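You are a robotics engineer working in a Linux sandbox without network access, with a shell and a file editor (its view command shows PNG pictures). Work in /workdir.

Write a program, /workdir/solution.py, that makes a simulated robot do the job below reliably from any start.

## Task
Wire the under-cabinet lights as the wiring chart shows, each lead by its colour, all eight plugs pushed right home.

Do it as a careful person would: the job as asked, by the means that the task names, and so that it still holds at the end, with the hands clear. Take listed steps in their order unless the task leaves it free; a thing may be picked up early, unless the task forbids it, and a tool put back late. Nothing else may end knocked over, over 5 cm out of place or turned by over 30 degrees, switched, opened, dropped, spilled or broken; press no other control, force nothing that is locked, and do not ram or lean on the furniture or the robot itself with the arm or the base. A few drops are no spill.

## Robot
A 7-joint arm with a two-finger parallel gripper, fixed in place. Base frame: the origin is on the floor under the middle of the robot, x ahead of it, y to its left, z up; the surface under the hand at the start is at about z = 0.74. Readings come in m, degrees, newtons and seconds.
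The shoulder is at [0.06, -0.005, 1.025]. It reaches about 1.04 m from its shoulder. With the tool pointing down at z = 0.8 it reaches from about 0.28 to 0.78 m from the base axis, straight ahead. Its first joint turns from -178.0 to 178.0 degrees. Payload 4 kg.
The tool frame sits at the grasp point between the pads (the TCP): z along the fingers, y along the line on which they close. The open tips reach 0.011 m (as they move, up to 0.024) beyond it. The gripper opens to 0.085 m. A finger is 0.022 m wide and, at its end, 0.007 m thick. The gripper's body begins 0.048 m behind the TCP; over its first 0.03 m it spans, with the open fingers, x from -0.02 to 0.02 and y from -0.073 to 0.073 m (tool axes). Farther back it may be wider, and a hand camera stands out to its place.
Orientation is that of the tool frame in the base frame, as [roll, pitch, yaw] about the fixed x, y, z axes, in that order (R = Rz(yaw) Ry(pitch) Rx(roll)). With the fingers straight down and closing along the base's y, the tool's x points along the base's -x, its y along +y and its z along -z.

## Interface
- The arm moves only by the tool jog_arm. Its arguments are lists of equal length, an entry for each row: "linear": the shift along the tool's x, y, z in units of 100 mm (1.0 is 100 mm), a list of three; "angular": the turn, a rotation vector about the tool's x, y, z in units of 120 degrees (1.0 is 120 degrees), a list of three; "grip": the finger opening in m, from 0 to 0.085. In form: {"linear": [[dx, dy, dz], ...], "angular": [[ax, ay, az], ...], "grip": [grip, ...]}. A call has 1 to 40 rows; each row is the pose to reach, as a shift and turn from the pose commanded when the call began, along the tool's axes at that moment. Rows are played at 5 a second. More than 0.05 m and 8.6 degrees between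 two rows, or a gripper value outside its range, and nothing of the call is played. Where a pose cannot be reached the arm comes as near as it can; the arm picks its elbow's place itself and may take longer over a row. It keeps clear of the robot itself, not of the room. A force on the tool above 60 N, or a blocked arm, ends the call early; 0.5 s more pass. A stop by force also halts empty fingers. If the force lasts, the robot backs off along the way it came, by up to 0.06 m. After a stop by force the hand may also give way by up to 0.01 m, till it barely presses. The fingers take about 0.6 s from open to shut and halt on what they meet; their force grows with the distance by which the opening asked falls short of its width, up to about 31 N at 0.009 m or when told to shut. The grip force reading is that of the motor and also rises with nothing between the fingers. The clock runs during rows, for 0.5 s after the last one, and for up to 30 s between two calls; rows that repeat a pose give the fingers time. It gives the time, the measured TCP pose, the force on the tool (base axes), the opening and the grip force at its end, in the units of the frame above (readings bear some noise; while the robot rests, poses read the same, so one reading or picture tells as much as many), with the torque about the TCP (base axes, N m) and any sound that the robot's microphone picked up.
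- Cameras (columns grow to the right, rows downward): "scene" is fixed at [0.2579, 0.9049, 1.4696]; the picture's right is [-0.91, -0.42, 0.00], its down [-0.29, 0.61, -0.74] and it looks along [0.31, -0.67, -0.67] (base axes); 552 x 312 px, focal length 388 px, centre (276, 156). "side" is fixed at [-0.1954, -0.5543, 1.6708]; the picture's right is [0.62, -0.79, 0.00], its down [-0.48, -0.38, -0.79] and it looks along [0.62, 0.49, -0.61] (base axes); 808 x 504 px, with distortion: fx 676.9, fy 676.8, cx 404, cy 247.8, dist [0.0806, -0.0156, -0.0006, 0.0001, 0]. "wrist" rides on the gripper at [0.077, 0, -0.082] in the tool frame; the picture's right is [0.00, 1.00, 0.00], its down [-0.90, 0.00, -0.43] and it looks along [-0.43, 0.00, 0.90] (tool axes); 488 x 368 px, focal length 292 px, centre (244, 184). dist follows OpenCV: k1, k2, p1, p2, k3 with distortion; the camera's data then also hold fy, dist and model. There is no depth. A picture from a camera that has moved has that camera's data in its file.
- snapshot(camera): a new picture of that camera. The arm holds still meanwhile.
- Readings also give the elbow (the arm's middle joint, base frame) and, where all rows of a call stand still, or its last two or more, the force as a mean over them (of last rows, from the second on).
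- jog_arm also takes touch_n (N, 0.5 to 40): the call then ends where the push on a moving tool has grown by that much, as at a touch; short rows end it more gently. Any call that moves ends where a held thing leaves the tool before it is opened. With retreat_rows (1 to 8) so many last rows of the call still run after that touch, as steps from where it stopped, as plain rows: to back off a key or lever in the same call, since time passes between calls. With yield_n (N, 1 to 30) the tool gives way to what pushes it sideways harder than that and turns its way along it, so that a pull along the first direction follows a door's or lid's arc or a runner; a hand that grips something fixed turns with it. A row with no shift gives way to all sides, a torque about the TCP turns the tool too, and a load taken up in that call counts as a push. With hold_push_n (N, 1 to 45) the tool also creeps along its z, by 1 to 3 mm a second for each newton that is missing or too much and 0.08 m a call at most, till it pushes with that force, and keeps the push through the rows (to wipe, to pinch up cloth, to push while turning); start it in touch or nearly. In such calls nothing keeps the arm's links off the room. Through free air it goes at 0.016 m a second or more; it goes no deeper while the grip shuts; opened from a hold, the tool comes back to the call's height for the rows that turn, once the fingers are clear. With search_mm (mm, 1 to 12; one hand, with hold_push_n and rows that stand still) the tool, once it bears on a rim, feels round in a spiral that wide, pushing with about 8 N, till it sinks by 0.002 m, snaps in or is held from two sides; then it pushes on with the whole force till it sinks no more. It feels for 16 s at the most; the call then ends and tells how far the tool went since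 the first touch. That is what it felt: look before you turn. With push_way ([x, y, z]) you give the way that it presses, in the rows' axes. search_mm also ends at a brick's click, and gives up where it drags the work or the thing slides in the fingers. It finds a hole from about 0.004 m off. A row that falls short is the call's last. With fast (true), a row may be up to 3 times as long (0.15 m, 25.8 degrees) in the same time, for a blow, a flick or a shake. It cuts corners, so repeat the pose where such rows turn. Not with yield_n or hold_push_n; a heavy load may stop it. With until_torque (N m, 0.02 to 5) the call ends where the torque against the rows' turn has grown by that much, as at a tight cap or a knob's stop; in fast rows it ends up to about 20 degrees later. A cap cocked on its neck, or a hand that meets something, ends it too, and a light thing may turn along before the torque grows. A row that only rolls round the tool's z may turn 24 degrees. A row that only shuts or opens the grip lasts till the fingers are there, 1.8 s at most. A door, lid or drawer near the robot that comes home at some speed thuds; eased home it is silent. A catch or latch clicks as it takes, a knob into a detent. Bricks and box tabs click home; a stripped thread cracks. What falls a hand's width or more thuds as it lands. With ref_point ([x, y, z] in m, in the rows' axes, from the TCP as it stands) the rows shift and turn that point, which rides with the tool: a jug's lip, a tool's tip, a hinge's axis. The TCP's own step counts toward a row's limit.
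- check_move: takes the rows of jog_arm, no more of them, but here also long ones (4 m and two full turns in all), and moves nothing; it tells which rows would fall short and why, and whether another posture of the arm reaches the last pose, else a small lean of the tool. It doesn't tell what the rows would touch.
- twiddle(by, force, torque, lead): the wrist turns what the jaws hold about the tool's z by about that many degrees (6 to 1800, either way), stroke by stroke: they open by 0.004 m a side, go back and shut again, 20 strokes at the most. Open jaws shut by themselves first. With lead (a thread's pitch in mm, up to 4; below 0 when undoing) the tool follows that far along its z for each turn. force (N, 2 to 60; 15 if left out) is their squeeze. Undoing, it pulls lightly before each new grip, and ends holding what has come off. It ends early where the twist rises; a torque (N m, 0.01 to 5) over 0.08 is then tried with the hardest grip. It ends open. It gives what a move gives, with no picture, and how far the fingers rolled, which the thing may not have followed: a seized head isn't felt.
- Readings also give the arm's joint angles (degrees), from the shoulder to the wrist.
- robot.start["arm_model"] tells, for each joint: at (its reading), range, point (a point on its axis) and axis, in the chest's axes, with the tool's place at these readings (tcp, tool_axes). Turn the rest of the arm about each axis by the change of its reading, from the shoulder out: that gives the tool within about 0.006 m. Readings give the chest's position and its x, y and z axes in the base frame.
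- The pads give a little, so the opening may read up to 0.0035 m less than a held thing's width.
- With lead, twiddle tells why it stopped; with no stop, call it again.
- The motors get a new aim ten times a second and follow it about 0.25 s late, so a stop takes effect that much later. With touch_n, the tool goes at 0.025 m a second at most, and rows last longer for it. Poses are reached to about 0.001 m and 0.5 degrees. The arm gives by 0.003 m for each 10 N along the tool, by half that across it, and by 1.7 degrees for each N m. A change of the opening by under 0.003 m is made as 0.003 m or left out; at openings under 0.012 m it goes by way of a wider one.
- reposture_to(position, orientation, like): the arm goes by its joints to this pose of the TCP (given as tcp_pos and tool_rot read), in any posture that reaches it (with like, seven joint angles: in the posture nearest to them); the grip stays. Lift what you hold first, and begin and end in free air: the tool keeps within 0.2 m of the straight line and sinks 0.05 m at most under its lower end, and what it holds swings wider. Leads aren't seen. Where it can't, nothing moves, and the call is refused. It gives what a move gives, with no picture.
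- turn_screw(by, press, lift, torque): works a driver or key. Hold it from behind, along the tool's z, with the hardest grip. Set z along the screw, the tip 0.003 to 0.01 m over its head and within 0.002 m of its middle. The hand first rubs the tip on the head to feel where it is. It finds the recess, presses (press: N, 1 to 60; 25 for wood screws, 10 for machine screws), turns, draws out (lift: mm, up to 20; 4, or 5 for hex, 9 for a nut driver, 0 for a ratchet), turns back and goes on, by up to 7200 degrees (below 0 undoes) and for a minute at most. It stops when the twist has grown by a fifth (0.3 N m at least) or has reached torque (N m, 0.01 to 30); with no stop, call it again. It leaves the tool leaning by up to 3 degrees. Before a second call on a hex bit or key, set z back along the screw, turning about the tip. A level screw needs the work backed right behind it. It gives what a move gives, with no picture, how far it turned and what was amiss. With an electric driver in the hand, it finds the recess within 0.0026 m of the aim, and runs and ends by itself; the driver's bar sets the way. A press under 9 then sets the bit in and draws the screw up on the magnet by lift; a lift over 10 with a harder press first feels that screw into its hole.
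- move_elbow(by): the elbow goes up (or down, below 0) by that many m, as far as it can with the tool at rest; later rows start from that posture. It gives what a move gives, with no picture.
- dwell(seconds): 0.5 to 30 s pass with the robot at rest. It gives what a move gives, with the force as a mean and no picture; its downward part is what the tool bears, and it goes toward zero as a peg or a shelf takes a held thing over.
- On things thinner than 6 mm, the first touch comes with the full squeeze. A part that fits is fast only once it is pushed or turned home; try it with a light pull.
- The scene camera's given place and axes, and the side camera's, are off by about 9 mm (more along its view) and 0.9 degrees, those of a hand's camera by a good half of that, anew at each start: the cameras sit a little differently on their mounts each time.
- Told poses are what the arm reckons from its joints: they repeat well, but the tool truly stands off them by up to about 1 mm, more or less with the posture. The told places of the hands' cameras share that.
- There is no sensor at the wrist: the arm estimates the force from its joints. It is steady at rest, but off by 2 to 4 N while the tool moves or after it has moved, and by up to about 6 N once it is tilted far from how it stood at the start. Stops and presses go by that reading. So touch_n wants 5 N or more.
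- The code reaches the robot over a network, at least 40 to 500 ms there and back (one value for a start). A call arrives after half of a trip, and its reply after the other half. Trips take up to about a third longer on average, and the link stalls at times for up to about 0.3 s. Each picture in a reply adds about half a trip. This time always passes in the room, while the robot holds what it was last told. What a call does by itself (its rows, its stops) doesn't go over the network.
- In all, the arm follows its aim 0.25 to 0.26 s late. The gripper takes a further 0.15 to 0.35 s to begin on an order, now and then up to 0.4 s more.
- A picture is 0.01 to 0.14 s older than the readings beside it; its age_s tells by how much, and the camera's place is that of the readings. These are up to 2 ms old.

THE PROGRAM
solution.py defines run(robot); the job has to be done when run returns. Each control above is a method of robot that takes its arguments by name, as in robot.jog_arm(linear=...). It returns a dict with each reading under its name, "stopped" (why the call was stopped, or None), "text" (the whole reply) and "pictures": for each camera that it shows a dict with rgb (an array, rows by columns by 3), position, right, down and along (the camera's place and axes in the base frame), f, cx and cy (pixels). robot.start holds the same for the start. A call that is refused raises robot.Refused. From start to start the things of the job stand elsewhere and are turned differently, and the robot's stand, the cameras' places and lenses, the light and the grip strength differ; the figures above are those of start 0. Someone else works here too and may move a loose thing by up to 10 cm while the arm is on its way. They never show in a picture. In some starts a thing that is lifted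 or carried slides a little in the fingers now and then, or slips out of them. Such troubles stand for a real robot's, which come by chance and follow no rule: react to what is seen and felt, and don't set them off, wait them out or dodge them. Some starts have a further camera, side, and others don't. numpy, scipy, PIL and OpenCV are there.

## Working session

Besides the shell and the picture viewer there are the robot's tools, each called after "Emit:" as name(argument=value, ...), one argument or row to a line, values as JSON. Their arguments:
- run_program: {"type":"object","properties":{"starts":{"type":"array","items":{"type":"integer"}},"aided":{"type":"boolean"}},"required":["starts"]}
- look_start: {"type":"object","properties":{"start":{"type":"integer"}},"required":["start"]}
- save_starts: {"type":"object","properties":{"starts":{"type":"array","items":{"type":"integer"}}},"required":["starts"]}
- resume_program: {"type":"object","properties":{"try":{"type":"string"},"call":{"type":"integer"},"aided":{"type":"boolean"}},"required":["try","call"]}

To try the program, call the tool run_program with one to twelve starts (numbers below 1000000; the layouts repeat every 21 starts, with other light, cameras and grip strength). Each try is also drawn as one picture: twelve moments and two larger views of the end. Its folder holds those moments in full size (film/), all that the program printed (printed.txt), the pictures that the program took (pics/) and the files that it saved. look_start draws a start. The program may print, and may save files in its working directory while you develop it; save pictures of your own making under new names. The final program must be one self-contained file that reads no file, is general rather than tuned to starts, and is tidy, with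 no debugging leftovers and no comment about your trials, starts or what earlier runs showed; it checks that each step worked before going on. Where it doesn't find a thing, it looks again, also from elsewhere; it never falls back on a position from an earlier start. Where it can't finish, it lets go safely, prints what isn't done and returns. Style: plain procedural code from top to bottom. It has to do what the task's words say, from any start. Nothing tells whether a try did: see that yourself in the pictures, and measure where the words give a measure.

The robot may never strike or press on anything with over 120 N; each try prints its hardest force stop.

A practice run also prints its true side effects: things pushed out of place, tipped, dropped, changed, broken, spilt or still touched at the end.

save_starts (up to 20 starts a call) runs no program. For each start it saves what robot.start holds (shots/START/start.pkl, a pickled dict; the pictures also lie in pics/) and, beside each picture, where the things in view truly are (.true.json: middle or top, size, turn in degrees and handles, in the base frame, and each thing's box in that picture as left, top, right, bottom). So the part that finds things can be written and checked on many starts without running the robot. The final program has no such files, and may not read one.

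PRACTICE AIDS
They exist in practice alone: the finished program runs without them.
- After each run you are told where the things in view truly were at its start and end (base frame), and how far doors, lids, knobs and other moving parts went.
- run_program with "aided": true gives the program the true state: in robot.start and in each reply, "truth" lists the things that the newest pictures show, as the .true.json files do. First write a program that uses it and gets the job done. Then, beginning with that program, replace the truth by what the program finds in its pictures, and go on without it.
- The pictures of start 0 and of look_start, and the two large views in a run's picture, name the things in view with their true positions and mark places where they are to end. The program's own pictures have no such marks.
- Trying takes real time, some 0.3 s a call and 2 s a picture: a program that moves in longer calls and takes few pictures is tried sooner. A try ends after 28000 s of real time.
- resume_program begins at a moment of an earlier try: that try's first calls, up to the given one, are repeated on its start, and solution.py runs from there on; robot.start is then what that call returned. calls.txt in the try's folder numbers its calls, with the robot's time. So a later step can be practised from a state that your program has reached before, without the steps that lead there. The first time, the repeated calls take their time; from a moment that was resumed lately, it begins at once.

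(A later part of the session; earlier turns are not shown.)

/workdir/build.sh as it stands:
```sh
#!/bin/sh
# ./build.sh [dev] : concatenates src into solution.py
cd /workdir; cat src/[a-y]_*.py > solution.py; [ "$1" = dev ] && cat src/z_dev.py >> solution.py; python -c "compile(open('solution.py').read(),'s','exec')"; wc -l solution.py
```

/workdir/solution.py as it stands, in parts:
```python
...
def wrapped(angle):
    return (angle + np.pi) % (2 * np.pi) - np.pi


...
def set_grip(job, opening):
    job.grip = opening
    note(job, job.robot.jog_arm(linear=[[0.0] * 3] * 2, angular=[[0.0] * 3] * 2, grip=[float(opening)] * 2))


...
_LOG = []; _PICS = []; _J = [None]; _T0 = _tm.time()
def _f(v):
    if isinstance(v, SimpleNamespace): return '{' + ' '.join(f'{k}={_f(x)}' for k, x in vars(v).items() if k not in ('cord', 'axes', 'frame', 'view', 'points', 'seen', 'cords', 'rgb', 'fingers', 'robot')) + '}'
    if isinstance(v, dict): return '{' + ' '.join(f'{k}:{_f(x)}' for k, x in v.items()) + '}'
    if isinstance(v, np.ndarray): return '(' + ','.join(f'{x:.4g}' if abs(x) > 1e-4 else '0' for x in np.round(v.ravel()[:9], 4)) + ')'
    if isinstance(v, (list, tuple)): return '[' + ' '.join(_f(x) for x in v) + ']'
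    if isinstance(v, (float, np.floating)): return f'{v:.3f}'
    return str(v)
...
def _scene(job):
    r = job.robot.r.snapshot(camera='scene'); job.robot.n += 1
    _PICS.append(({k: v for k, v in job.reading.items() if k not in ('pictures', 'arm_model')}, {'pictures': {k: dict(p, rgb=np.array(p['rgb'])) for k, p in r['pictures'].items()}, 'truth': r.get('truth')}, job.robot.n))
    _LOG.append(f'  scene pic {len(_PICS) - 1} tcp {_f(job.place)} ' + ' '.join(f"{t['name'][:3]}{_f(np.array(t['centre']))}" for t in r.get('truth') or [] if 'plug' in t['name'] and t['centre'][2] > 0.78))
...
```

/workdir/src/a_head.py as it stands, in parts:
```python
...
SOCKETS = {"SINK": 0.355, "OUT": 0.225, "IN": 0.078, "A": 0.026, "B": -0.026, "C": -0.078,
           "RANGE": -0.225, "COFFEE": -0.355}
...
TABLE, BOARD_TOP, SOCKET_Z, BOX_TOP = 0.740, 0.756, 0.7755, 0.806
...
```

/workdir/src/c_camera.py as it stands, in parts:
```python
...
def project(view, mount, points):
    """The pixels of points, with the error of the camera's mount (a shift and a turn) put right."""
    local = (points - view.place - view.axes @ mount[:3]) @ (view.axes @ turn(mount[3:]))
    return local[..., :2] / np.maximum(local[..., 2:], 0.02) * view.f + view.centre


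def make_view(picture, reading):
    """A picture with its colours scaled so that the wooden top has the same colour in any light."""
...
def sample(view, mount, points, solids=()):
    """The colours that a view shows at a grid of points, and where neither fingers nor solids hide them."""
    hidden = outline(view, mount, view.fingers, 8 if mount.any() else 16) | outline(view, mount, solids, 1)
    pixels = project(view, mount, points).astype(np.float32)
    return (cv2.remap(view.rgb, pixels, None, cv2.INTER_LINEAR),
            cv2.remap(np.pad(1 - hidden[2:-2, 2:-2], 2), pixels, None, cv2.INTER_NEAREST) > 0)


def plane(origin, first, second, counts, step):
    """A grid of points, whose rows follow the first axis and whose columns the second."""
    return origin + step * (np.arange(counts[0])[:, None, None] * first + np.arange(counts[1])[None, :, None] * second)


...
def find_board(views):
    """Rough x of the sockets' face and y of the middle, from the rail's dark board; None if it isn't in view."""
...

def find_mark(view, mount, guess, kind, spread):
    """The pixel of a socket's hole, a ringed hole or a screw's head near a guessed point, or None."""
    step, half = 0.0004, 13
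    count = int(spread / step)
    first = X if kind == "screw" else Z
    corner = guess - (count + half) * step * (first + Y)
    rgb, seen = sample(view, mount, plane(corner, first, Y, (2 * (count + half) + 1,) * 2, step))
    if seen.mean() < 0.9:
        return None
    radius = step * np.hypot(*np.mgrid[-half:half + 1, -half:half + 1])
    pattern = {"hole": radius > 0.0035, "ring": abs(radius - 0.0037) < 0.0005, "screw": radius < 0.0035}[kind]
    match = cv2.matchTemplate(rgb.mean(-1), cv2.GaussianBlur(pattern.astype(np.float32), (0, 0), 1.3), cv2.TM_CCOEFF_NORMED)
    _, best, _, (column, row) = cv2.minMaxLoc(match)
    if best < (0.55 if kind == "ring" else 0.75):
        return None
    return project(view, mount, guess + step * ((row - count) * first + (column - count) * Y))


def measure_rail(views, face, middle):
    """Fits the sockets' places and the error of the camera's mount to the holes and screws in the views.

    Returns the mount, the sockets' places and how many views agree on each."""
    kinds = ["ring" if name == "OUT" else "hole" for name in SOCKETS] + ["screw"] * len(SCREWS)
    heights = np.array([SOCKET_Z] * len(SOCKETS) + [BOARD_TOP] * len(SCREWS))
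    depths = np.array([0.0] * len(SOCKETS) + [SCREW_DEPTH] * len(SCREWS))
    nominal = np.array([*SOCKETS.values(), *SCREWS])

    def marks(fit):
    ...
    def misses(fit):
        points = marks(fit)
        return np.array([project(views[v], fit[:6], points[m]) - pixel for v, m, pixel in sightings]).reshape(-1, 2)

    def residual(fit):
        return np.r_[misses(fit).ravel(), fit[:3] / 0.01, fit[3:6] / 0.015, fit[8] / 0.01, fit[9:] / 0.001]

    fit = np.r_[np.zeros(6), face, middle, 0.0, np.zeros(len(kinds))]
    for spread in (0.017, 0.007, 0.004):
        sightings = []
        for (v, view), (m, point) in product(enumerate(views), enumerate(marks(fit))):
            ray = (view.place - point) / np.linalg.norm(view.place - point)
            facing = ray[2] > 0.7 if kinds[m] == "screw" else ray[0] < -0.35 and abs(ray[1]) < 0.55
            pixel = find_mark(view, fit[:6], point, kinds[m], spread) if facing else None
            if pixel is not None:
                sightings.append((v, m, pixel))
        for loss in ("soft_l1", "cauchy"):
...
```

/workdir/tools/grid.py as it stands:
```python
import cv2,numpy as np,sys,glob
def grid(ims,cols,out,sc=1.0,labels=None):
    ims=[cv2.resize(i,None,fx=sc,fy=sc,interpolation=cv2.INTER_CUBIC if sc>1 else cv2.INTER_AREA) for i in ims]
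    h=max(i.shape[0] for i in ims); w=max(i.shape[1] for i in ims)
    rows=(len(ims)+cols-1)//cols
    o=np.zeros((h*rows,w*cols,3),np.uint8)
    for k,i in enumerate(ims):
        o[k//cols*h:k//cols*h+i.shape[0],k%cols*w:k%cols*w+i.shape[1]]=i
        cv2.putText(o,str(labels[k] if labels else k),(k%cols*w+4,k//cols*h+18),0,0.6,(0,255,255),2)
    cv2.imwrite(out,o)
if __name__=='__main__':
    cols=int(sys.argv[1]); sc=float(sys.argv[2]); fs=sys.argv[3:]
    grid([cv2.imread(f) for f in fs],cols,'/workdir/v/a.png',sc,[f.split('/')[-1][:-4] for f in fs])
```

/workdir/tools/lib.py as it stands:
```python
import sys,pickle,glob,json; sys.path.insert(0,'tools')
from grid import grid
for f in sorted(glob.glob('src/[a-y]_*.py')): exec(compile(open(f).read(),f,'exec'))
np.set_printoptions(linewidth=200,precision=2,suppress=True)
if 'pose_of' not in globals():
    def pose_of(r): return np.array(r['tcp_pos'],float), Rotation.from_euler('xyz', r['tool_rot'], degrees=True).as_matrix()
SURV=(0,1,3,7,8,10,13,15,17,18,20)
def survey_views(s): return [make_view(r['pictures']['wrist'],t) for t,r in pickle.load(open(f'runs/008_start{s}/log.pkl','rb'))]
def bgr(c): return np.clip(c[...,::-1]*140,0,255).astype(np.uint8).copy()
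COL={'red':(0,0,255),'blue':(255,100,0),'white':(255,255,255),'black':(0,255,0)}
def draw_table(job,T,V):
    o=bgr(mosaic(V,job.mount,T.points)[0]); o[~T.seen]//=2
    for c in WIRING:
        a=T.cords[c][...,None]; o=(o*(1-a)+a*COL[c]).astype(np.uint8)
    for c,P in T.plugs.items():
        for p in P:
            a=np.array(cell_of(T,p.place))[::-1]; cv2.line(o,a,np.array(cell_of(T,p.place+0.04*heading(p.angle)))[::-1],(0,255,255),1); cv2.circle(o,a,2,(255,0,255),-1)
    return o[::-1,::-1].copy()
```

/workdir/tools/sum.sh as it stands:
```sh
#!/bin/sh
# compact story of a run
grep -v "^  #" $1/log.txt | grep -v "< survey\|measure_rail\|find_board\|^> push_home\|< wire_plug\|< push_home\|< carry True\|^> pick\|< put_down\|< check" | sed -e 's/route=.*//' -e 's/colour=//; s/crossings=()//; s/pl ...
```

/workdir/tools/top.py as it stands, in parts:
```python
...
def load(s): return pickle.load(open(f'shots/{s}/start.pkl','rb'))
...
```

View /workdir/v/a.png

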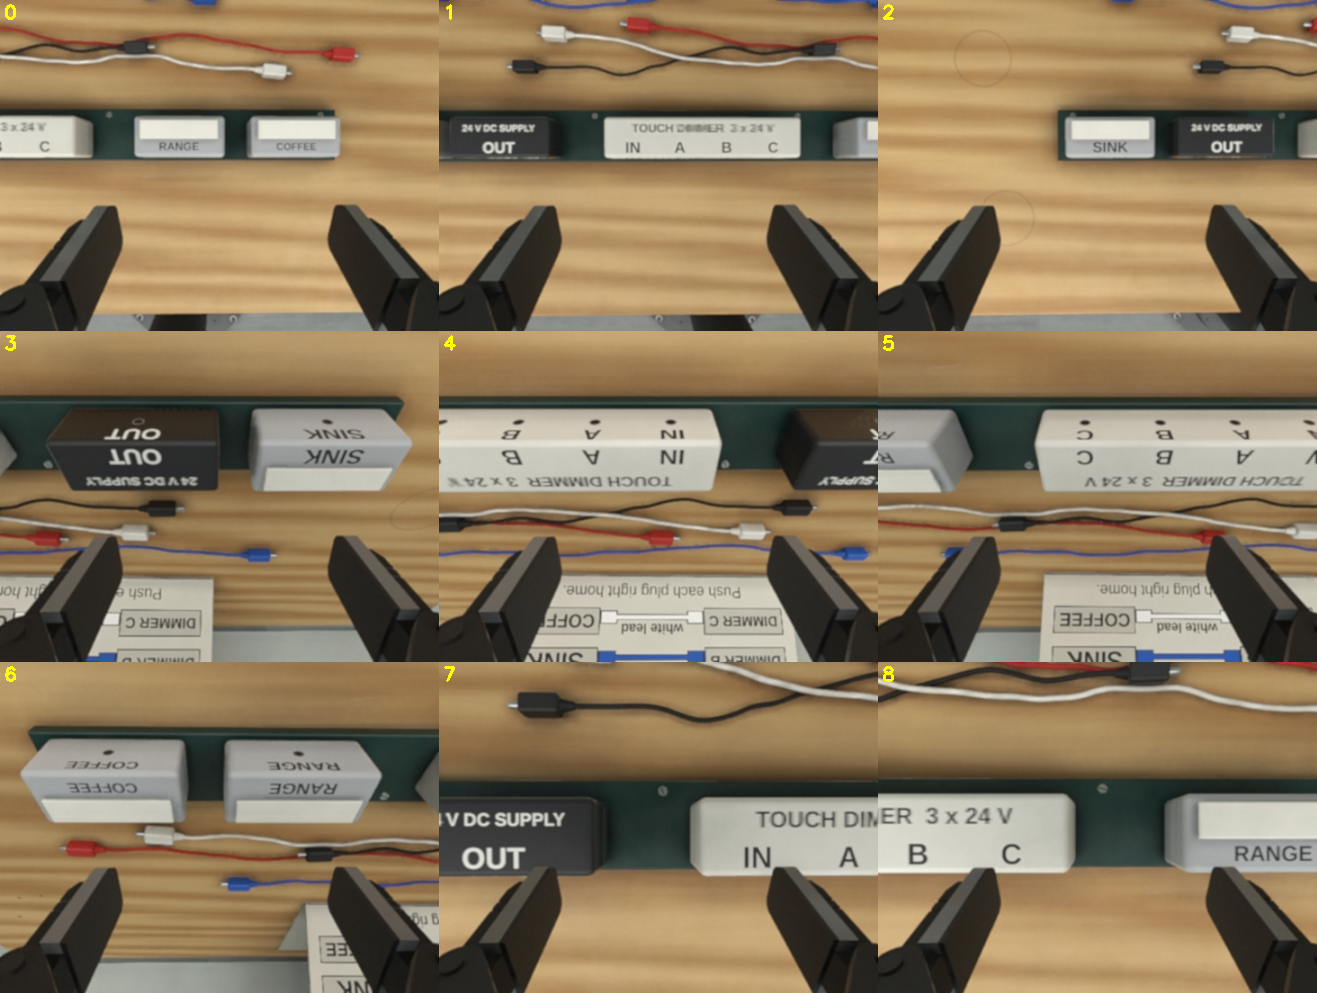

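```bash
cd /workdir && cat > tools/t11.py <<'E'
import sys; sys.path.insert(0,'tools')
from lib import *
# first round of learn_rail in logged runs: rough board, offsets of the holes from the guess, fit
for r in sys.argv[1:]:
    L=pickle.load(open(f'{r}/log.pkl','rb'))[:9]; V=[make_view(p['pictures']['wrist'],t) for t,p,_ in L]
    face,middle=find_board(V[:3]); tf=min((0.47,0.52),key=lambda f:abs(f-face)); tm=round(middle/0.05)*0.05
    offs=[]
    for v in V[3:7]:
        for n,y in SOCKETS.items():
            g=np.array([face,middle+y,SOCKET_Z]); ray=(v.place-g)/np.linalg.norm(v.place-g)
            if n=='OUT' or abs(ray[1])>0.3: continue
            px=find_mark(v,np.zeros(6),g,'hole',0.032)
            if px is not None:
                d=v.axes@np.r_[(px-v.centre)/v.f,1]; p=v.place+d*(face-v.place[0])/d[0]; offs.append((p-g)[1:]*1000)
    m,s,n=measure_rail(V,face,middle); c=np.mean(list(s.values()),axis=0)
    print(r[5:],f'rough {1000*(face-tf):.0f} {1000*(middle-tm):.0f}','holes off',np.median(offs,axis=0).round(0) if offs else None,'fit',((c-(tf,tm,0))[:2]*1000).round(1),'mount',(m[:3]*1000).round(1),np.degrees(m[3:]).round(1),n)
E
python tools/t11.py runs/037_* runs/020_* runs/028_* runs/019_*
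```

```text
037_start43 rough -2 6 holes off [-8.  4.] fit [-1.   0.1] mount [ 1.1 -0.6 -5.1] [-0.   0.2  0.1] [1 1 1 2 2 1 1 1]
037_start45 rough 0 2 holes off [-4. -0.] fit [-1.   0.1] mount [ 0.4 -0.3 -4.4] [-0.1  0.5 -0.2] [1 1 1 2 2 1 1 1]
037_start49 rough 2 4 holes off [ -5. -12.] fit [-0.1  0.4] mount [2.8 2.3 9.4] [-0.1 -0.4  0.4] [1 1 1 2 2 1 1 1]
037_start52 rough -4 0 holes off [3. 4.] fit [-2.6 -0.5] mount [ -4.8   2.1 -11.7] [ 0.3 -0.   0.1] [1 1 1 2 2 1 1 1]
037_start54 rough 0 6 holes off [-10.  -2.] fit [-1.   0.6] mount [ 5.6 -2.2  7.4] [-0.4 -0.3 -0.4] [1 1 1 2 2 1 1 1]
037_start56 rough -2 6 holes off [-12.   4.] fit [-1.1 -0.6] mount [ 6.6 -1.1 -4.7] [-0.1 -0.5 -0.1] [1 1 1 2 2 1 1 1]
037_start57 rough 2 -2 holes off [  5. -11.] fit [-1.  -0.1] mount [-1.5  1.3  7.7] [-0.1 -0.2  0.1] [1 1 1 2 2 1 1 1]
037_start58 rough -2 6 holes off [-10.   3.] fit [-1.9 -0. ] mount [ 4.7 -3.7  0. ] [-0.6 -0.1  0.3] [1 1 1 2 2 1 1 1]
037_start59 rough -8 -10 holes off [16. 20.] fit [-5.3 -6.1] mount [ -0.3  -0.5 -10. ] [ 0.2 -0.4 -0.3] [0 0 0 0 0 0 0 0]
037_start60 rough -2 0 holes off [2. 0.] fit [-1.1 -0.1] mount [-0.1  1.9  2.3] [ 0.4 -0.3 -0.1] [1 1 1 2 2 1 1 1]
037_start61 rough 2 0 holes off [  3. -10.] fit [-1.2  0.4] mount [-2.7  1.9  0.8] [-0.2  0.1 -0. ] [1 1 1 2 2 1 1 1]
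037_start62 rough 10 2 holes off None fit [ 6.8 -4. ] mount [-0.  -0.   6.1] [-0.1  0.8  0.2] [0 0 0 0 0 0 0 0]
020_start42 rough 0 4 holes off [-6. -1.] fit [-0.6  0.9] mount [ 4.  -0.4  5.5] [ 0.2 -0.3  0.1] [1 1 1 2 2 1 1 1]
020_start44 rough -2 2 holes off [-2.  2.] fit [-1.   0.3] mount [ 1.2 -2.2  7.8] [-0.1 -0.2  0.7] [1 1 1 2 2 1 1 1]
020_start46 rough 2 2 holes off [-2. -6.] fit [-1.3  0.2] mount [-0.8  0.6 -8. ] [-0.5  0.2 -0. ] [1 1 1 2 2 1 1 1]
020_start47 rough 0 -6 holes off [11.  4.] fit [ 0.  -0.3] mount [-5.9 -1.8 -6.2] [-0.2  0.  -0.3] [1 1 1 2 2 1 1 1]
020_start48 rough -8 4 holes off [-7. 17.] fit [-0.5 -0.5] mount [ 1.7 -4.6  9.9] [0.4 0.1 0.1] [1 1 1 2 2 1 1 1]
020_start50 rough 4 10 holes off [-16. -18.] fit [-1.9  1.2] mount [ 7.7  4.3 -0.5] [-0.1 -0.1 -0.3] [1 1 1 2 2 1 1 1]
020_start51 rough -2 6 holes off [-11.   5.] fit [-1.4 -0.1] mount [ 6.1 -2.7 -5.6] [-0.4 -0.3  0.3] [1 1 1 2 2 1 1 1]
020_start53 rough -4 8 holes off [-15.  10.] fit [-1.1 -1. ] mount [ 4.9 -2.2 -3.8] [ 0.2  0.3 -0.1] [1 1 1 2 2 1 1 1]
028_start3 rough 0 -6 holes off [11.  1.] fit [-0.6  0.1] mount [-4.1 -1.2 -5.4] [-0.3 -0.4 -0.2] [1 1 1 2 2 1 1 1]
028_start7 rough -2 0 holes off [1. 1.] fit [-1.5  0.1] mount [-1.2  2.7 -7.4] [ 0.5 -0.1  0.4] [1 1 1 2 2 1 1 1]
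019_start1 rough 0 -2 holes off [5. 1.] fit [-0.3 -0.6] mount [-2.8 -0.8 -5.7] [-0.2 -0.3 -0. ] [1 1 1 2 2 1 1 1]
019_start13 rough 0 4 holes off [-5.  4.] fit [-0.1  0.7] mount [ 4.2 -2.9 -7. ] [-0.5 -0.6  0.2] [1 1 1 2 2 1 1 1]
```

```bash
cd /workdir && python - <<'E'
s=open('src/c_camera.py').read()
a=s.index('def find_mark'); b=s.index('def measure_rail')
s=s[:a]+'''def find_mark(view, mount, guess, kind, spread):
    """The pixel of a socket's hole, a ringed hole or a screw's head near a guessed point, or None."""
    step, half = 0.0004, 13
    axes = np.array([X if kind == "screw" else Z, Y])
    counts = (np.array([2 if kind == "hole" else 1, 1]) * spread / step).astype(int)
    rgb, seen = sample(view, mount, plane(guess - step * (counts + half) @ axes, *axes, 2 * (counts + half) + 1, step))
    radius = step * np.hypot(*np.mgrid[-half:half + 1, -half:half + 1])
    pattern = {"hole": radius > 0.0035, "ring": abs(radius - 0.0037) < 0.0005, "screw": radius < 0.0035}[kind]
    match = cv2.matchTemplate(rgb.mean(-1), cv2.GaussianBlur(pattern.astype(np.float32), (0, 0), 1.3), cv2.TM_CCOEFF_NORMED)
    _, best, _, (column, row) = cv2.minMaxLoc(match * ndimage.minimum_filter(seen, 2 * half + 1)[half:-half, half:-half])
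    if best < (0.55 if kind == "ring" else 0.75):
        return None
    return project(view, mount, guess + step * ((row, column) - counts) @ axes)


'''+s[b:]
s=s.replace('for spread in (0.017, 0.007, 0.004):','for spread in (0.023, 0.007, 0.004):')
open('src/c_camera.py','w').write(s)
E
cat > tools/t11.py <<'E'
import sys,time; sys.path.insert(0,'tools')
from lib import *
# first round of learn_rail in logged runs, also from spoiled rough estimates
for r in sys.argv[1:]:
    L=pickle.load(open(f'{r}/log.pkl','rb'))[:9]; V=[make_view(p['pictures']['wrist'],t) for t,p,_ in L]
    face,middle=find_board(V[:3]); tf=min((0.47,0.52),key=lambda f:abs(f-face)); tm=round(middle/0.05)*0.05
    t=time.time(); m,s,n=measure_rail(V,face,middle); t=time.time()-t; c=np.mean(list(s.values()),axis=0); res=''
    for dx,dy in ((8,0),(-8,0),(0,6),(0,-6),(6,5),(-6,-5)):
        m2,s2,n2=measure_rail(V,face+dx/1000,middle+dy/1000); ok=n2.min()>=1 and n2.sum()>=10
        res+=' '+(f'{1000*np.linalg.norm(np.mean(list(s2.values()),axis=0)-c):.1f}' if ok else 'X')
    print(r[5:],'fit',((c-(tf,tm,0))[:2]*1000).round(1),'mount',(m[:3]*1000).round(1),np.degrees(m[3:]).round(1),n,f'{t:.1f}s',res)
E
python tools/t11.py runs/037_* > /tmp/a.txt & python tools/t11.py runs/020_* runs/028_* runs/019_* > /tmp/b.txt; wait; cat /tmp/a.txt /tmp/b.txt
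```

```text
037_start43 fit [-1.   0.1] mount [ 1.1 -0.6 -5.1] [-0.   0.2  0.1] [1 1 1 2 2 1 1 1] 0.3s  0.0 0.0 0.0 0.0 0.0 0.1
037_start45 fit [-1.   0.1] mount [ 0.4 -0.3 -4.4] [-0.1  0.5 -0.2] [1 1 1 2 2 1 1 1] 0.3s  0.0 0.1 0.0 0.0 0.0 0.0
037_start49 fit [-0.1  0.4] mount [2.8 2.3 9.4] [-0.1 -0.4  0.4] [1 1 1 2 2 1 1 1] 0.3s  0.0 0.1 0.0 0.0 0.1 0.1
037_start52 fit [-2.6 -0.5] mount [ -4.8   2.1 -11.7] [ 0.3 -0.   0.1] [1 1 1 2 2 1 1 1] 0.3s  0.0 0.1 0.0 0.0 0.1 0.0
037_start54 fit [-1.   0.6] mount [ 5.6 -2.2  7.4] [-0.4 -0.3 -0.4] [1 1 1 2 2 1 1 1] 0.3s  0.1 0.0 0.0 0.0 0.0 0.1
037_start56 fit [-1.1 -0.6] mount [ 6.6 -1.1 -4.7] [-0.1 -0.5 -0.1] [1 1 1 2 2 1 1 1] 0.4s  0.2 0.1 0.0 0.0 0.3 0.1
037_start57 fit [-1.  -0.1] mount [-1.5  1.3  7.7] [-0.1 -0.2  0.1] [1 1 1 2 2 1 1 1] 0.3s  0.1 0.0 0.0 0.0 0.1 0.1
037_start58 fit [-1.9 -0. ] mount [ 4.7 -3.7  0. ] [-0.6 -0.1  0.3] [1 1 1 2 2 1 1 1] 0.3s  0.0 0.1 0.0 0.0 0.1 0.1
037_start59 fit [-1.4  0.6] mount [-7.2 -5.4 -9.3] [ 0.  -0.4 -0.4] [1 1 1 2 2 1 1 1] 0.3s  0.1 0.0 0.0 0.0 0.1 0.1
037_start60 fit [-1.1 -0.1] mount [-0.1  1.9  2.3] [ 0.4 -0.3 -0.1] [1 1 1 2 2 1 1 1] 0.4s  0.1 0.1 0.0 0.0 0.1 0.2
037_start61 fit [-1.2  0.4] mount [-2.7  1.9  0.8] [-0.2  0.1 -0. ] [1 1 1 2 2 1 1 1] 0.3s  0.0 0.0 0.0 0.0 0.1 0.0
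037_start62 fit [-1.6  0.2] mount [-4.5  7.2  8.2] [-0.3  0.9  0.1] [1 1 1 2 2 1 1 1] 0.3s  X 0.1 0.1 0.0 X 0.1
020_start42 fit [-0.6  0.9] mount [ 4.  -0.4  5.5] [ 0.2 -0.3  0.1] [1 1 1 2 2 1 1 1] 0.3s  0.1 0.0 0.0 0.0 0.1 0.1
020_start44 fit [-1.   0.3] mount [ 1.2 -2.2  7.8] [-0.1 -0.2  0.7] [1 1 1 2 2 1 1 1] 0.3s  0.0 0.0 0.0 0.0 0.1 0.1
020_start46 fit [-1.3  0.2] mount [-0.8  0.6 -8. ] [-0.5  0.2 -0. ] [1 1 1 2 2 1 1 1] 0.3s  0.0 0.1 0.0 0.0 0.0 0.0
020_start47 fit [ 0.  -0.3] mount [-5.9 -1.8 -6.2] [-0.2  0.  -0.3] [1 1 1 2 2 1 1 1] 0.3s  0.0 0.1 0.0 0.0 0.1 0.1
020_start48 fit [-0.6 -0.5] mount [ 1.9 -4.7 10.1] [0.4 0.1 0.1] [1 1 1 2 2 1 1 1] 0.4s  0.1 0.1 0.0 0.0 0.1 0.1
020_start50 fit [-1.9  1.3] mount [ 7.7  4.4 -0.6] [-0.1 -0.1 -0.4] [1 1 1 2 2 1 1 1] 0.3s  0.1 0.1 0.0 0.0 0.0 0.0
020_start51 fit [-1.4 -0.1] mount [ 6.1 -2.7 -5.6] [-0.4 -0.3  0.3] [1 1 1 2 2 1 1 1] 0.3s  0.0 0.0 0.0 0.0 0.0 0.1
020_start53 fit [-1.1 -1. ] mount [ 4.9 -2.2 -4. ] [ 0.2  0.3 -0.1] [1 1 1 2 2 1 1 1] 0.3s  0.1 0.1 0.1 0.0 0.1 0.0
028_start3 fit [-0.6  0.1] mount [-4.1 -1.2 -5.4] [-0.3 -0.4 -0.2] [1 1 1 2 2 1 1 1] 0.3s  0.0 0.0 0.0 0.0 0.1 0.0
028_start7 fit [-1.5  0.1] mount [-1.2  2.7 -7.4] [ 0.5 -0.1  0.4] [1 1 1 2 2 1 1 1] 0.3s  0.0 0.0 0.0 0.0 0.0 0.1
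019_start1 fit [-0.3 -0.6] mount [-2.8 -0.8 -5.7] [-0.2 -0.3 -0. ] [1 1 1 2 2 1 1 1] 0.3s  0.1 0.1 0.0 0.0 0.1 0.1
019_start13 fit [-0.1  0.7] mount [ 4.2 -2.9 -7. ] [-0.5 -0.6  0.2] [1 1 1 2 2 1 1 1] 0.4s  0.0 0.1 0.0 0.0 0.1 0.1
```

```bash
cd /workdir && python - <<'E'
s=open('src/c_camera.py').read()
s=s.replace('measure_rail(views, face, middle)\n        if','measure_rail(views, face - shift / 4, middle)\n        if')
open('src/c_camera.py','w').write(s)
E
grep -n "shift / 4" src/c_camera.py
for r in runs/037_*; do echo "$r $(grep -o 'heard: [a-z ]*' $r/log.txt | sort | uniq -c | tr '\n' ' ') | stops: $(grep -o 'stopped in row [0-9]*: [a-z ]*' $r/log.txt | sed 's/row [0-9]*//' | sort | uniq -c | tr '\n' ' ')" | cut -c1-250; done; for s in 45 56 58 61; do echo == $s; tools/sum.sh runs/037_start$s | grep -v "scene pic\|^  true" | cut -c1-150 | grep -n "" | grep -B3 -A1 "None$\|False\|missed\|jammed\|put_down\|unplug" | cut -c1-150 | head -40; done
```

```text
186:        job.mount, job.sockets, sightings = measure_rail(views, face - shift / 4, middle)
runs/037_start43       8 heard: snap  | stops: 
runs/037_start45       8 heard: snap  | stops:       1 stopped in : the force on the tool changed by as much as was asked 
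runs/037_start49       8 heard: snap  | stops:       1 stopped in : the force on the tool changed by as much as was asked 
runs/037_start52       8 heard: snap  | stops: 
runs/037_start54       8 heard: snap  | stops: 
runs/037_start56       1 heard: pop       9 heard: snap  | stops: 
runs/037_start57       8 heard: snap  | stops: 
runs/037_start58       1 heard: pop       9 heard: snap  | stops: 
runs/037_start59       8 heard: snap  | stops: 
runs/037_start60       8 heard: snap  | stops: 
runs/037_start61       1 heard: pop       9 heard: snap  | stops: 
runs/037_start62  | stops: 
== 45
21:< plan_next {(0.347,0.3781,0.7475) angle=1.257 seat=None black } socket=OUT spot=(0.347,0.3781,0.7475) 
22:< measure_plug {black place=(0.3468,0.3791,0.7477) angle=1.381 tilt=0.014}
23:< pick {pitch=0.140 opening=0.026 offset=(-0.0048,0,0.0178) bite=0.006 cost=0.000}
24:< push missed
25:< push missed
26:< push missed
27:< push missed
28:< push missed
29:> put_down
30:< plan_next {(0.413,0.3841,0.7475) angle=0.419 seat=None black } socket=OUT spot=(0.413,0.3841,0.7475) 
31:< measure_plug {black place=(0.4141,0.3828,0.7481) angle=0.341 tilt=0.040}
32:< pick {pitch=0.140 opening=0.026 offset=(-0.0047,0,0.0177) bite=0.006 cost=0.000}
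33:< push home
34:< plan_next None
35:> draw_cord {place=(0.707,0.2901,0.7475) angle=1.885 seat=None white } {foot=(0.808,0.1101,0.74) half=0.209}
36:> pinch (0.8114,-0.119,0.7644) (-0.0763,-0.985,0.1545,-0.997,0.0734,-0.0245,0.0128,-0.1559,-0.9877)
37:< pinch True
38:< draw_cord None
39:> push_chart_back 
40:< chart True {foot=(0.6856,0.0681,0.74) half=0.203} yaw 15.4
41:< chart True {foot=(0.7983,0.1281,0.74) half=0.213} yaw -6.9
42:< push_chart_back None
43:< plan_next None
44:> draw_cord {place=(0.757,-0.2399,0.7475) angle=4.817 seat=None white } {foot=(0.808,0.1101,0.74) half=0.209}
45:> pinch (0.7726,-0.1,0.7647) (-0.1237,-0.9922,0.0173,-0.9923,0.1237,-0.0024,0.0003,-0.0175,-0.9998)
46:< pinch True
47:< draw_cord None
48:> push_chart_back 
49:< chart True {foot=(0.7028,0.0671,0.74) half=0.205} yaw 22.1
50:< chart True {foot=(0.8173,0.1351,0.74) half=0.213} yaw 0.8
51:< push_chart_back None
52:< plan_next {(0.639,0.1601,0.7475) angle=1.257 seat=None white } socket=C spot=(0.409,-0.3408,0.7475) 
53:< measure_plug {white place=(0.64,0.1582,0.7477) angle=1.306 tilt=0.015}
54:< pick {pitch=0.140 opening=0.026 offset=(-0.0046,0,0.0184) bite=0.006 cost=0.000}
55:< push home
56:< chart False {foot=(0.817,0.1331,0.74) half=0.205} yaw 0.7
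57:< plan_next {(0.423,-0.3139,0.7475) angle=5.236 seat=None white } socket=COFFEE spot=(0.423,-0.3139,0.7475) 
58:< measure_plug {white place=(0.4227,-0.3136,0.7486) angle=5.277 tilt=-0.074}
59:< pick {pitch=0.140 opening=0.026 offset=(-0.0049,0,0.0181) bite=0.005 cost=0.000}
60:< push missed
== 56
1:< plan_next {(0.6689,0.1874,0.7475) angle=5.236 seat=None black } socket=OUT spot=(0.3589,0.1996,0.7475) 
2:< measure_plug None
3:< pick None
4:< plan_next {(0.6169,0.5634,0.7475) angle=1.466 seat=None black } socket=OUT spot=(0.3589,0.1996,0.7475) 
5:< measure_plug {black place=(0.6184,0.5637,0.7482) angle=1.455 tilt=0.044}
6:< pick {pitch=0.262 opening=0.026 offset=(-0.0081,0,0.0202) bite=0.002 cost=0.438}
7:< push missed
8:< push jammed
9:> put_down
10:< plan_next {(0.3789,0.2134,0.7475) angle=5.445 seat=None black } socket=IN spot=(0.3589,0.4774,0.7475) 
--
36:< pick {pitch=0.140 opening=0.026 offset=(-0.0044,0,0.0181) bite=0.005 cost=0.000}
37:< push home
38:< plan_next {plug={blue place=(0.4539,0.2233,0.7755) angle=0.000 seat=B} socket=B spot=(0.3289,0.5783,0.7475) 
39:> unplug {blue place=(0.4539,0.2233,0.7755) angle=0.000 seat=B}
40:< unplug {pitch=0.140 opening=0.026 offset=(-0.0053,0,0.0158) bite=0.008 cost=0.000}
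41:< push home
== 58
27:< pick {pitch=0.140 opening=0.026 offset=(-0.0053,0,0.0174) bite=0.006 cost=0.000}
28:< push home
29:< plan_next {plug={blue place=(0.4531,0.224,0.7755) angle=0.000 seat=B} socket=B spot=(0.3581,0.579,0.7475) 
30:> unplug {blue place=(0.4531,0.224,0.7755) angle=0.000 seat=B}
31:< unplug {pitch=0.140 opening=0.026 offset=(-0.0042,0,0.0159) bite=0.008 cost=0.000}
32:< push home
== 61
9:< plan_next {(0.6488,0.2284,0.7475) angle=4.817 seat=None black } socket=IN spot=(0.3588,0.5634,0.7475) 
10:< measure_plug {black place=(0.6494,0.23,0.7486) angle=4.842 tilt=-0.071}
11:< pick {pitch=0.140 opening=0.026 offset=(-0.0048,0,0.0201) bite=0.005 cost=0.000}
12:< push jammed
13:> put_down
14:< plan_next {(0.3568,0.3264,0.7475) angle=0.000 seat=None black } socket=IN spot=(0.3608,0.5484,0.7475) 
```

```bash
cd /workdir && cat tools/crop.py; for s in 45 56 61; do echo == $s; grep -n "pic \|< push \|> push_home" runs/037_start$s/log.txt | grep -v scene | grep -B1 "missed\|jammed" | grep -v "^--" | cut -c1-60 | tr '\n' ';'; echo; done; awk '/> push_home/{n++} n==6' runs/037_start45/log.txt | head -24 | cut -c1-130
```

```text
import sys,pickle; sys.path.insert(0,'tools')
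from grid import *
# crop.py run:idx ... -> close crops of the held plug
ims=[];names=[];C={}
for a in sys.argv[1:]:
    r,idx=a.split(':'); L=pickle.load(open(f'runs/{r}/log.pkl','rb'))
    for i in idx.split(','):
        ims.append(list(L[int(i)][1]['pictures'].values())[0]['rgb'][140:340,184:324,::-1].copy()); names.append(r[-2:]+':'+i)
grid(ims,7,'v/a.png',1.6,names)
== 45
257:  #198 pic 53;260:< push missed;264:  #204 pic 54;267:< push missed;271:  #210 pic 55;274:< push missed;278:  #216 pic 56;281:< push missed;285:  #222 pic 57;288:< push missed;514:  #395 pic 92;518:< push missed;522:  #402 pic 93;526:< push missed;
== 56
86:  #71 pic 27;90:< push missed;94:  #78 pic 28;105:< push jammed;
== 61
143:  #114 pic 34;154:< push jammed;
> push_home {pitch=0.140 opening=0.026 place=(0.3459,0.3745,0.7657) offset=(-0.0048,0,0.0178) bite=0.006 cost=0.000} OUT
  #196 t321/337 (0.4787,0.3755,0.7933) F(1,-1.4,0.8) o15.0 J(42,46,-5,88,14,41,-56) 
  #197 t322/338 (0.4843,0.3751,0.7932) F(-2.7,0.1,0.7) o15.0 J(41,47,-5,86,14,42,-55) 
  #198 pic 53
  #199 t324/341 (0.4847,0.3754,0.7933) F(-21.4,-2.9,5.1) o14.7 J(41,47,-6,85,14,44,-54) 
  #200 t325/342 (0.4844,0.3751,0.7923) F(-3.8,0.9,1.1) o14.7 J(41,47,-5,86,14,42,-54) 
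< push missed
  #201 t326/345 (0.4652,0.3744,0.793) F(1.1,-2.2,-0.9) o14.7 J(43,45,-5,90,14,40,-56) 
  #202 t327/347 (0.4791,0.3756,0.7898) F(-0.5,0.1,-1.1) o14.7 J(42,47,-5,87,14,41,-55) 
  #203 t328/348 (0.4852,0.3755,0.7893) F(-2.8,0.4,-0.1) o14.7 J(41,47,-5,86,14,42,-55) 
  #204 pic 54
  #205 t330/351 (0.4886,0.3754,0.7888) F(-15.2,-3.1,2.5) o14.7 J(41,48,-5,85,13,43,-54) 
  #206 t331/352 (0.4885,0.3753,0.7884) F(-0.5,0.5,-3.3) o14.7 J(41,48,-5,86,14,42,-54) 
< push missed
  #207 t332/355 (0.4683,0.3757,0.7901) F(0.2,-0.3,-0.3) o14.7 J(43,46,-4,89,14,40,-56) 
  #208 t333/356 (0.4796,0.3747,0.7966) F(-0.8,-0.9,-0.7) o14.7 J(42,46,-5,87,14,42,-55) 
  #209 t334/358 (0.4844,0.3752,0.7962) F(-1.3,0.1,0) o14.7 J(42,46,-5,86,14,42,-54) 
  #210 pic 55
  #211 t336/361 (0.4849,0.3758,0.7958) F(-20.6,-2.9,5.3) o14.7 J(41,47,-5,85,13,44,-53) 
  #212 t337/363 (0.4845,0.3749,0.7964) F(-1.5,-1.3,-1.4) o14.7 J(42,46,-5,86,13,42,-54) 
< push missed
  #213 t339/365 (0.4648,0.3751,0.7968) F(2.2,0.2,0.1) o14.7 J(43,45,-4,90,14,41,-56) 
  #214 t340/367 (0.4793,0.3793,0.7935) F(0.2,-1,-1.8) o14.7 J(42,47,-4,87,13,42,-55) 
  #215 t341/369 (0.4845,0.3788,0.7929) F(-2.9,-0.7,-0.5) o14.7 J(42,47,-4,86,13,42,-54) 
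```

```bash
cd /workdir && grep -n "pic " runs/037_start45/log.txt | grep -v scene | sed -n '48,66p' | cut -c1-30 | tr '\n' ';'; python tools/crop.py 037_start45:53,54,57,92,93,94 037_start56:27,28 037_start61:34; grep -B6 "< push home" runs/037_start45/log.txt | grep "pic" | tr '\n' ';'
```

```text
257:  #198 pic 53;264:  #204 pic 54;271:  #210 pic 55;278:  #216 pic 56;285:  #222 pic 57;305:  #234 pic 58;310:  #236 pic 59;313:  #239 pic 60;326:  #248 pic 61;339:  #258 pic 62;341:  #260 pic 63;343:  #262 pic 64;345:  #264 pic 65;347:  #266 pic 66;349:  #268 pic 67;378:  #290 pic 68;388:  #299 pic 69;392:  #301 pic 70;394:  #303 pic 71;  #52 pic 19;  #74 pic 23;  #113 pic 34;  #135 pic 38;  #175 pic 49;  #248 pic 61;  #373 pic 88;  #409 pic 94;
```

View /workdir/v/a.png

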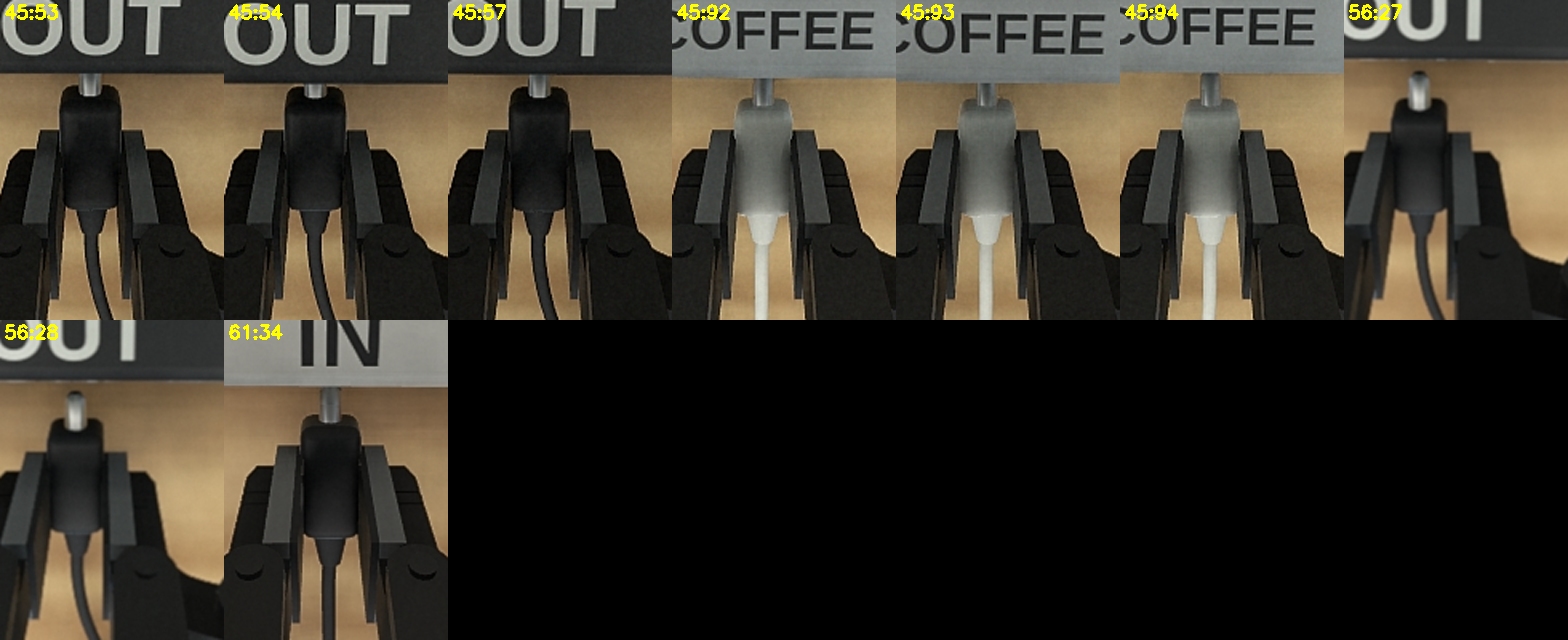

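```bash
cd /workdir && cat > exp/inject.py <<'E'

# practice only: lets the plug go at two random points of the carries
_FILM = False
_INJ = {'n': 0, 'plan': None}
_carry0 = carry
def carry(job, hold, route):
    if _INJ['plan'] is None:
        rng = np.random.default_rng(int(np.asarray(job.robot.start['pictures']['wrist']['rgb']).sum()))
        _INJ['plan'] = {int(k): rng.random(2) for k in rng.choice(8, 3, replace=False)}
    if len(route) > 1:
        _INJ['n'] += 1
        u = _INJ['plan'].get(_INJ['n'] - 1)
        if u is not None:
            k = int(u[0] * len(route)); a, b = route[max(k - 1, 0)], route[k]
            if not _carry0(job, hold, route[:k] + [(a[0] + u[1] * (b[0] - a[0]), a[1] + u[1] * wrapped(b[1] - a[1]))]): return False
            set_grip(job, 0.026); set_grip(job, 0.0)
            _LOG.append(f'! dropped at {k}/{len(route)} {_f(job.place)}'); _scene(job)
            return _carry0(job, hold, route[k:])
    return _carry0(job, hold, route)
E
./build.sh dev; cat exp/inject.py >> solution.py; python -c "compile(open('solution.py').read(),'s','exec')"
```

```text
1115 solution.py
```

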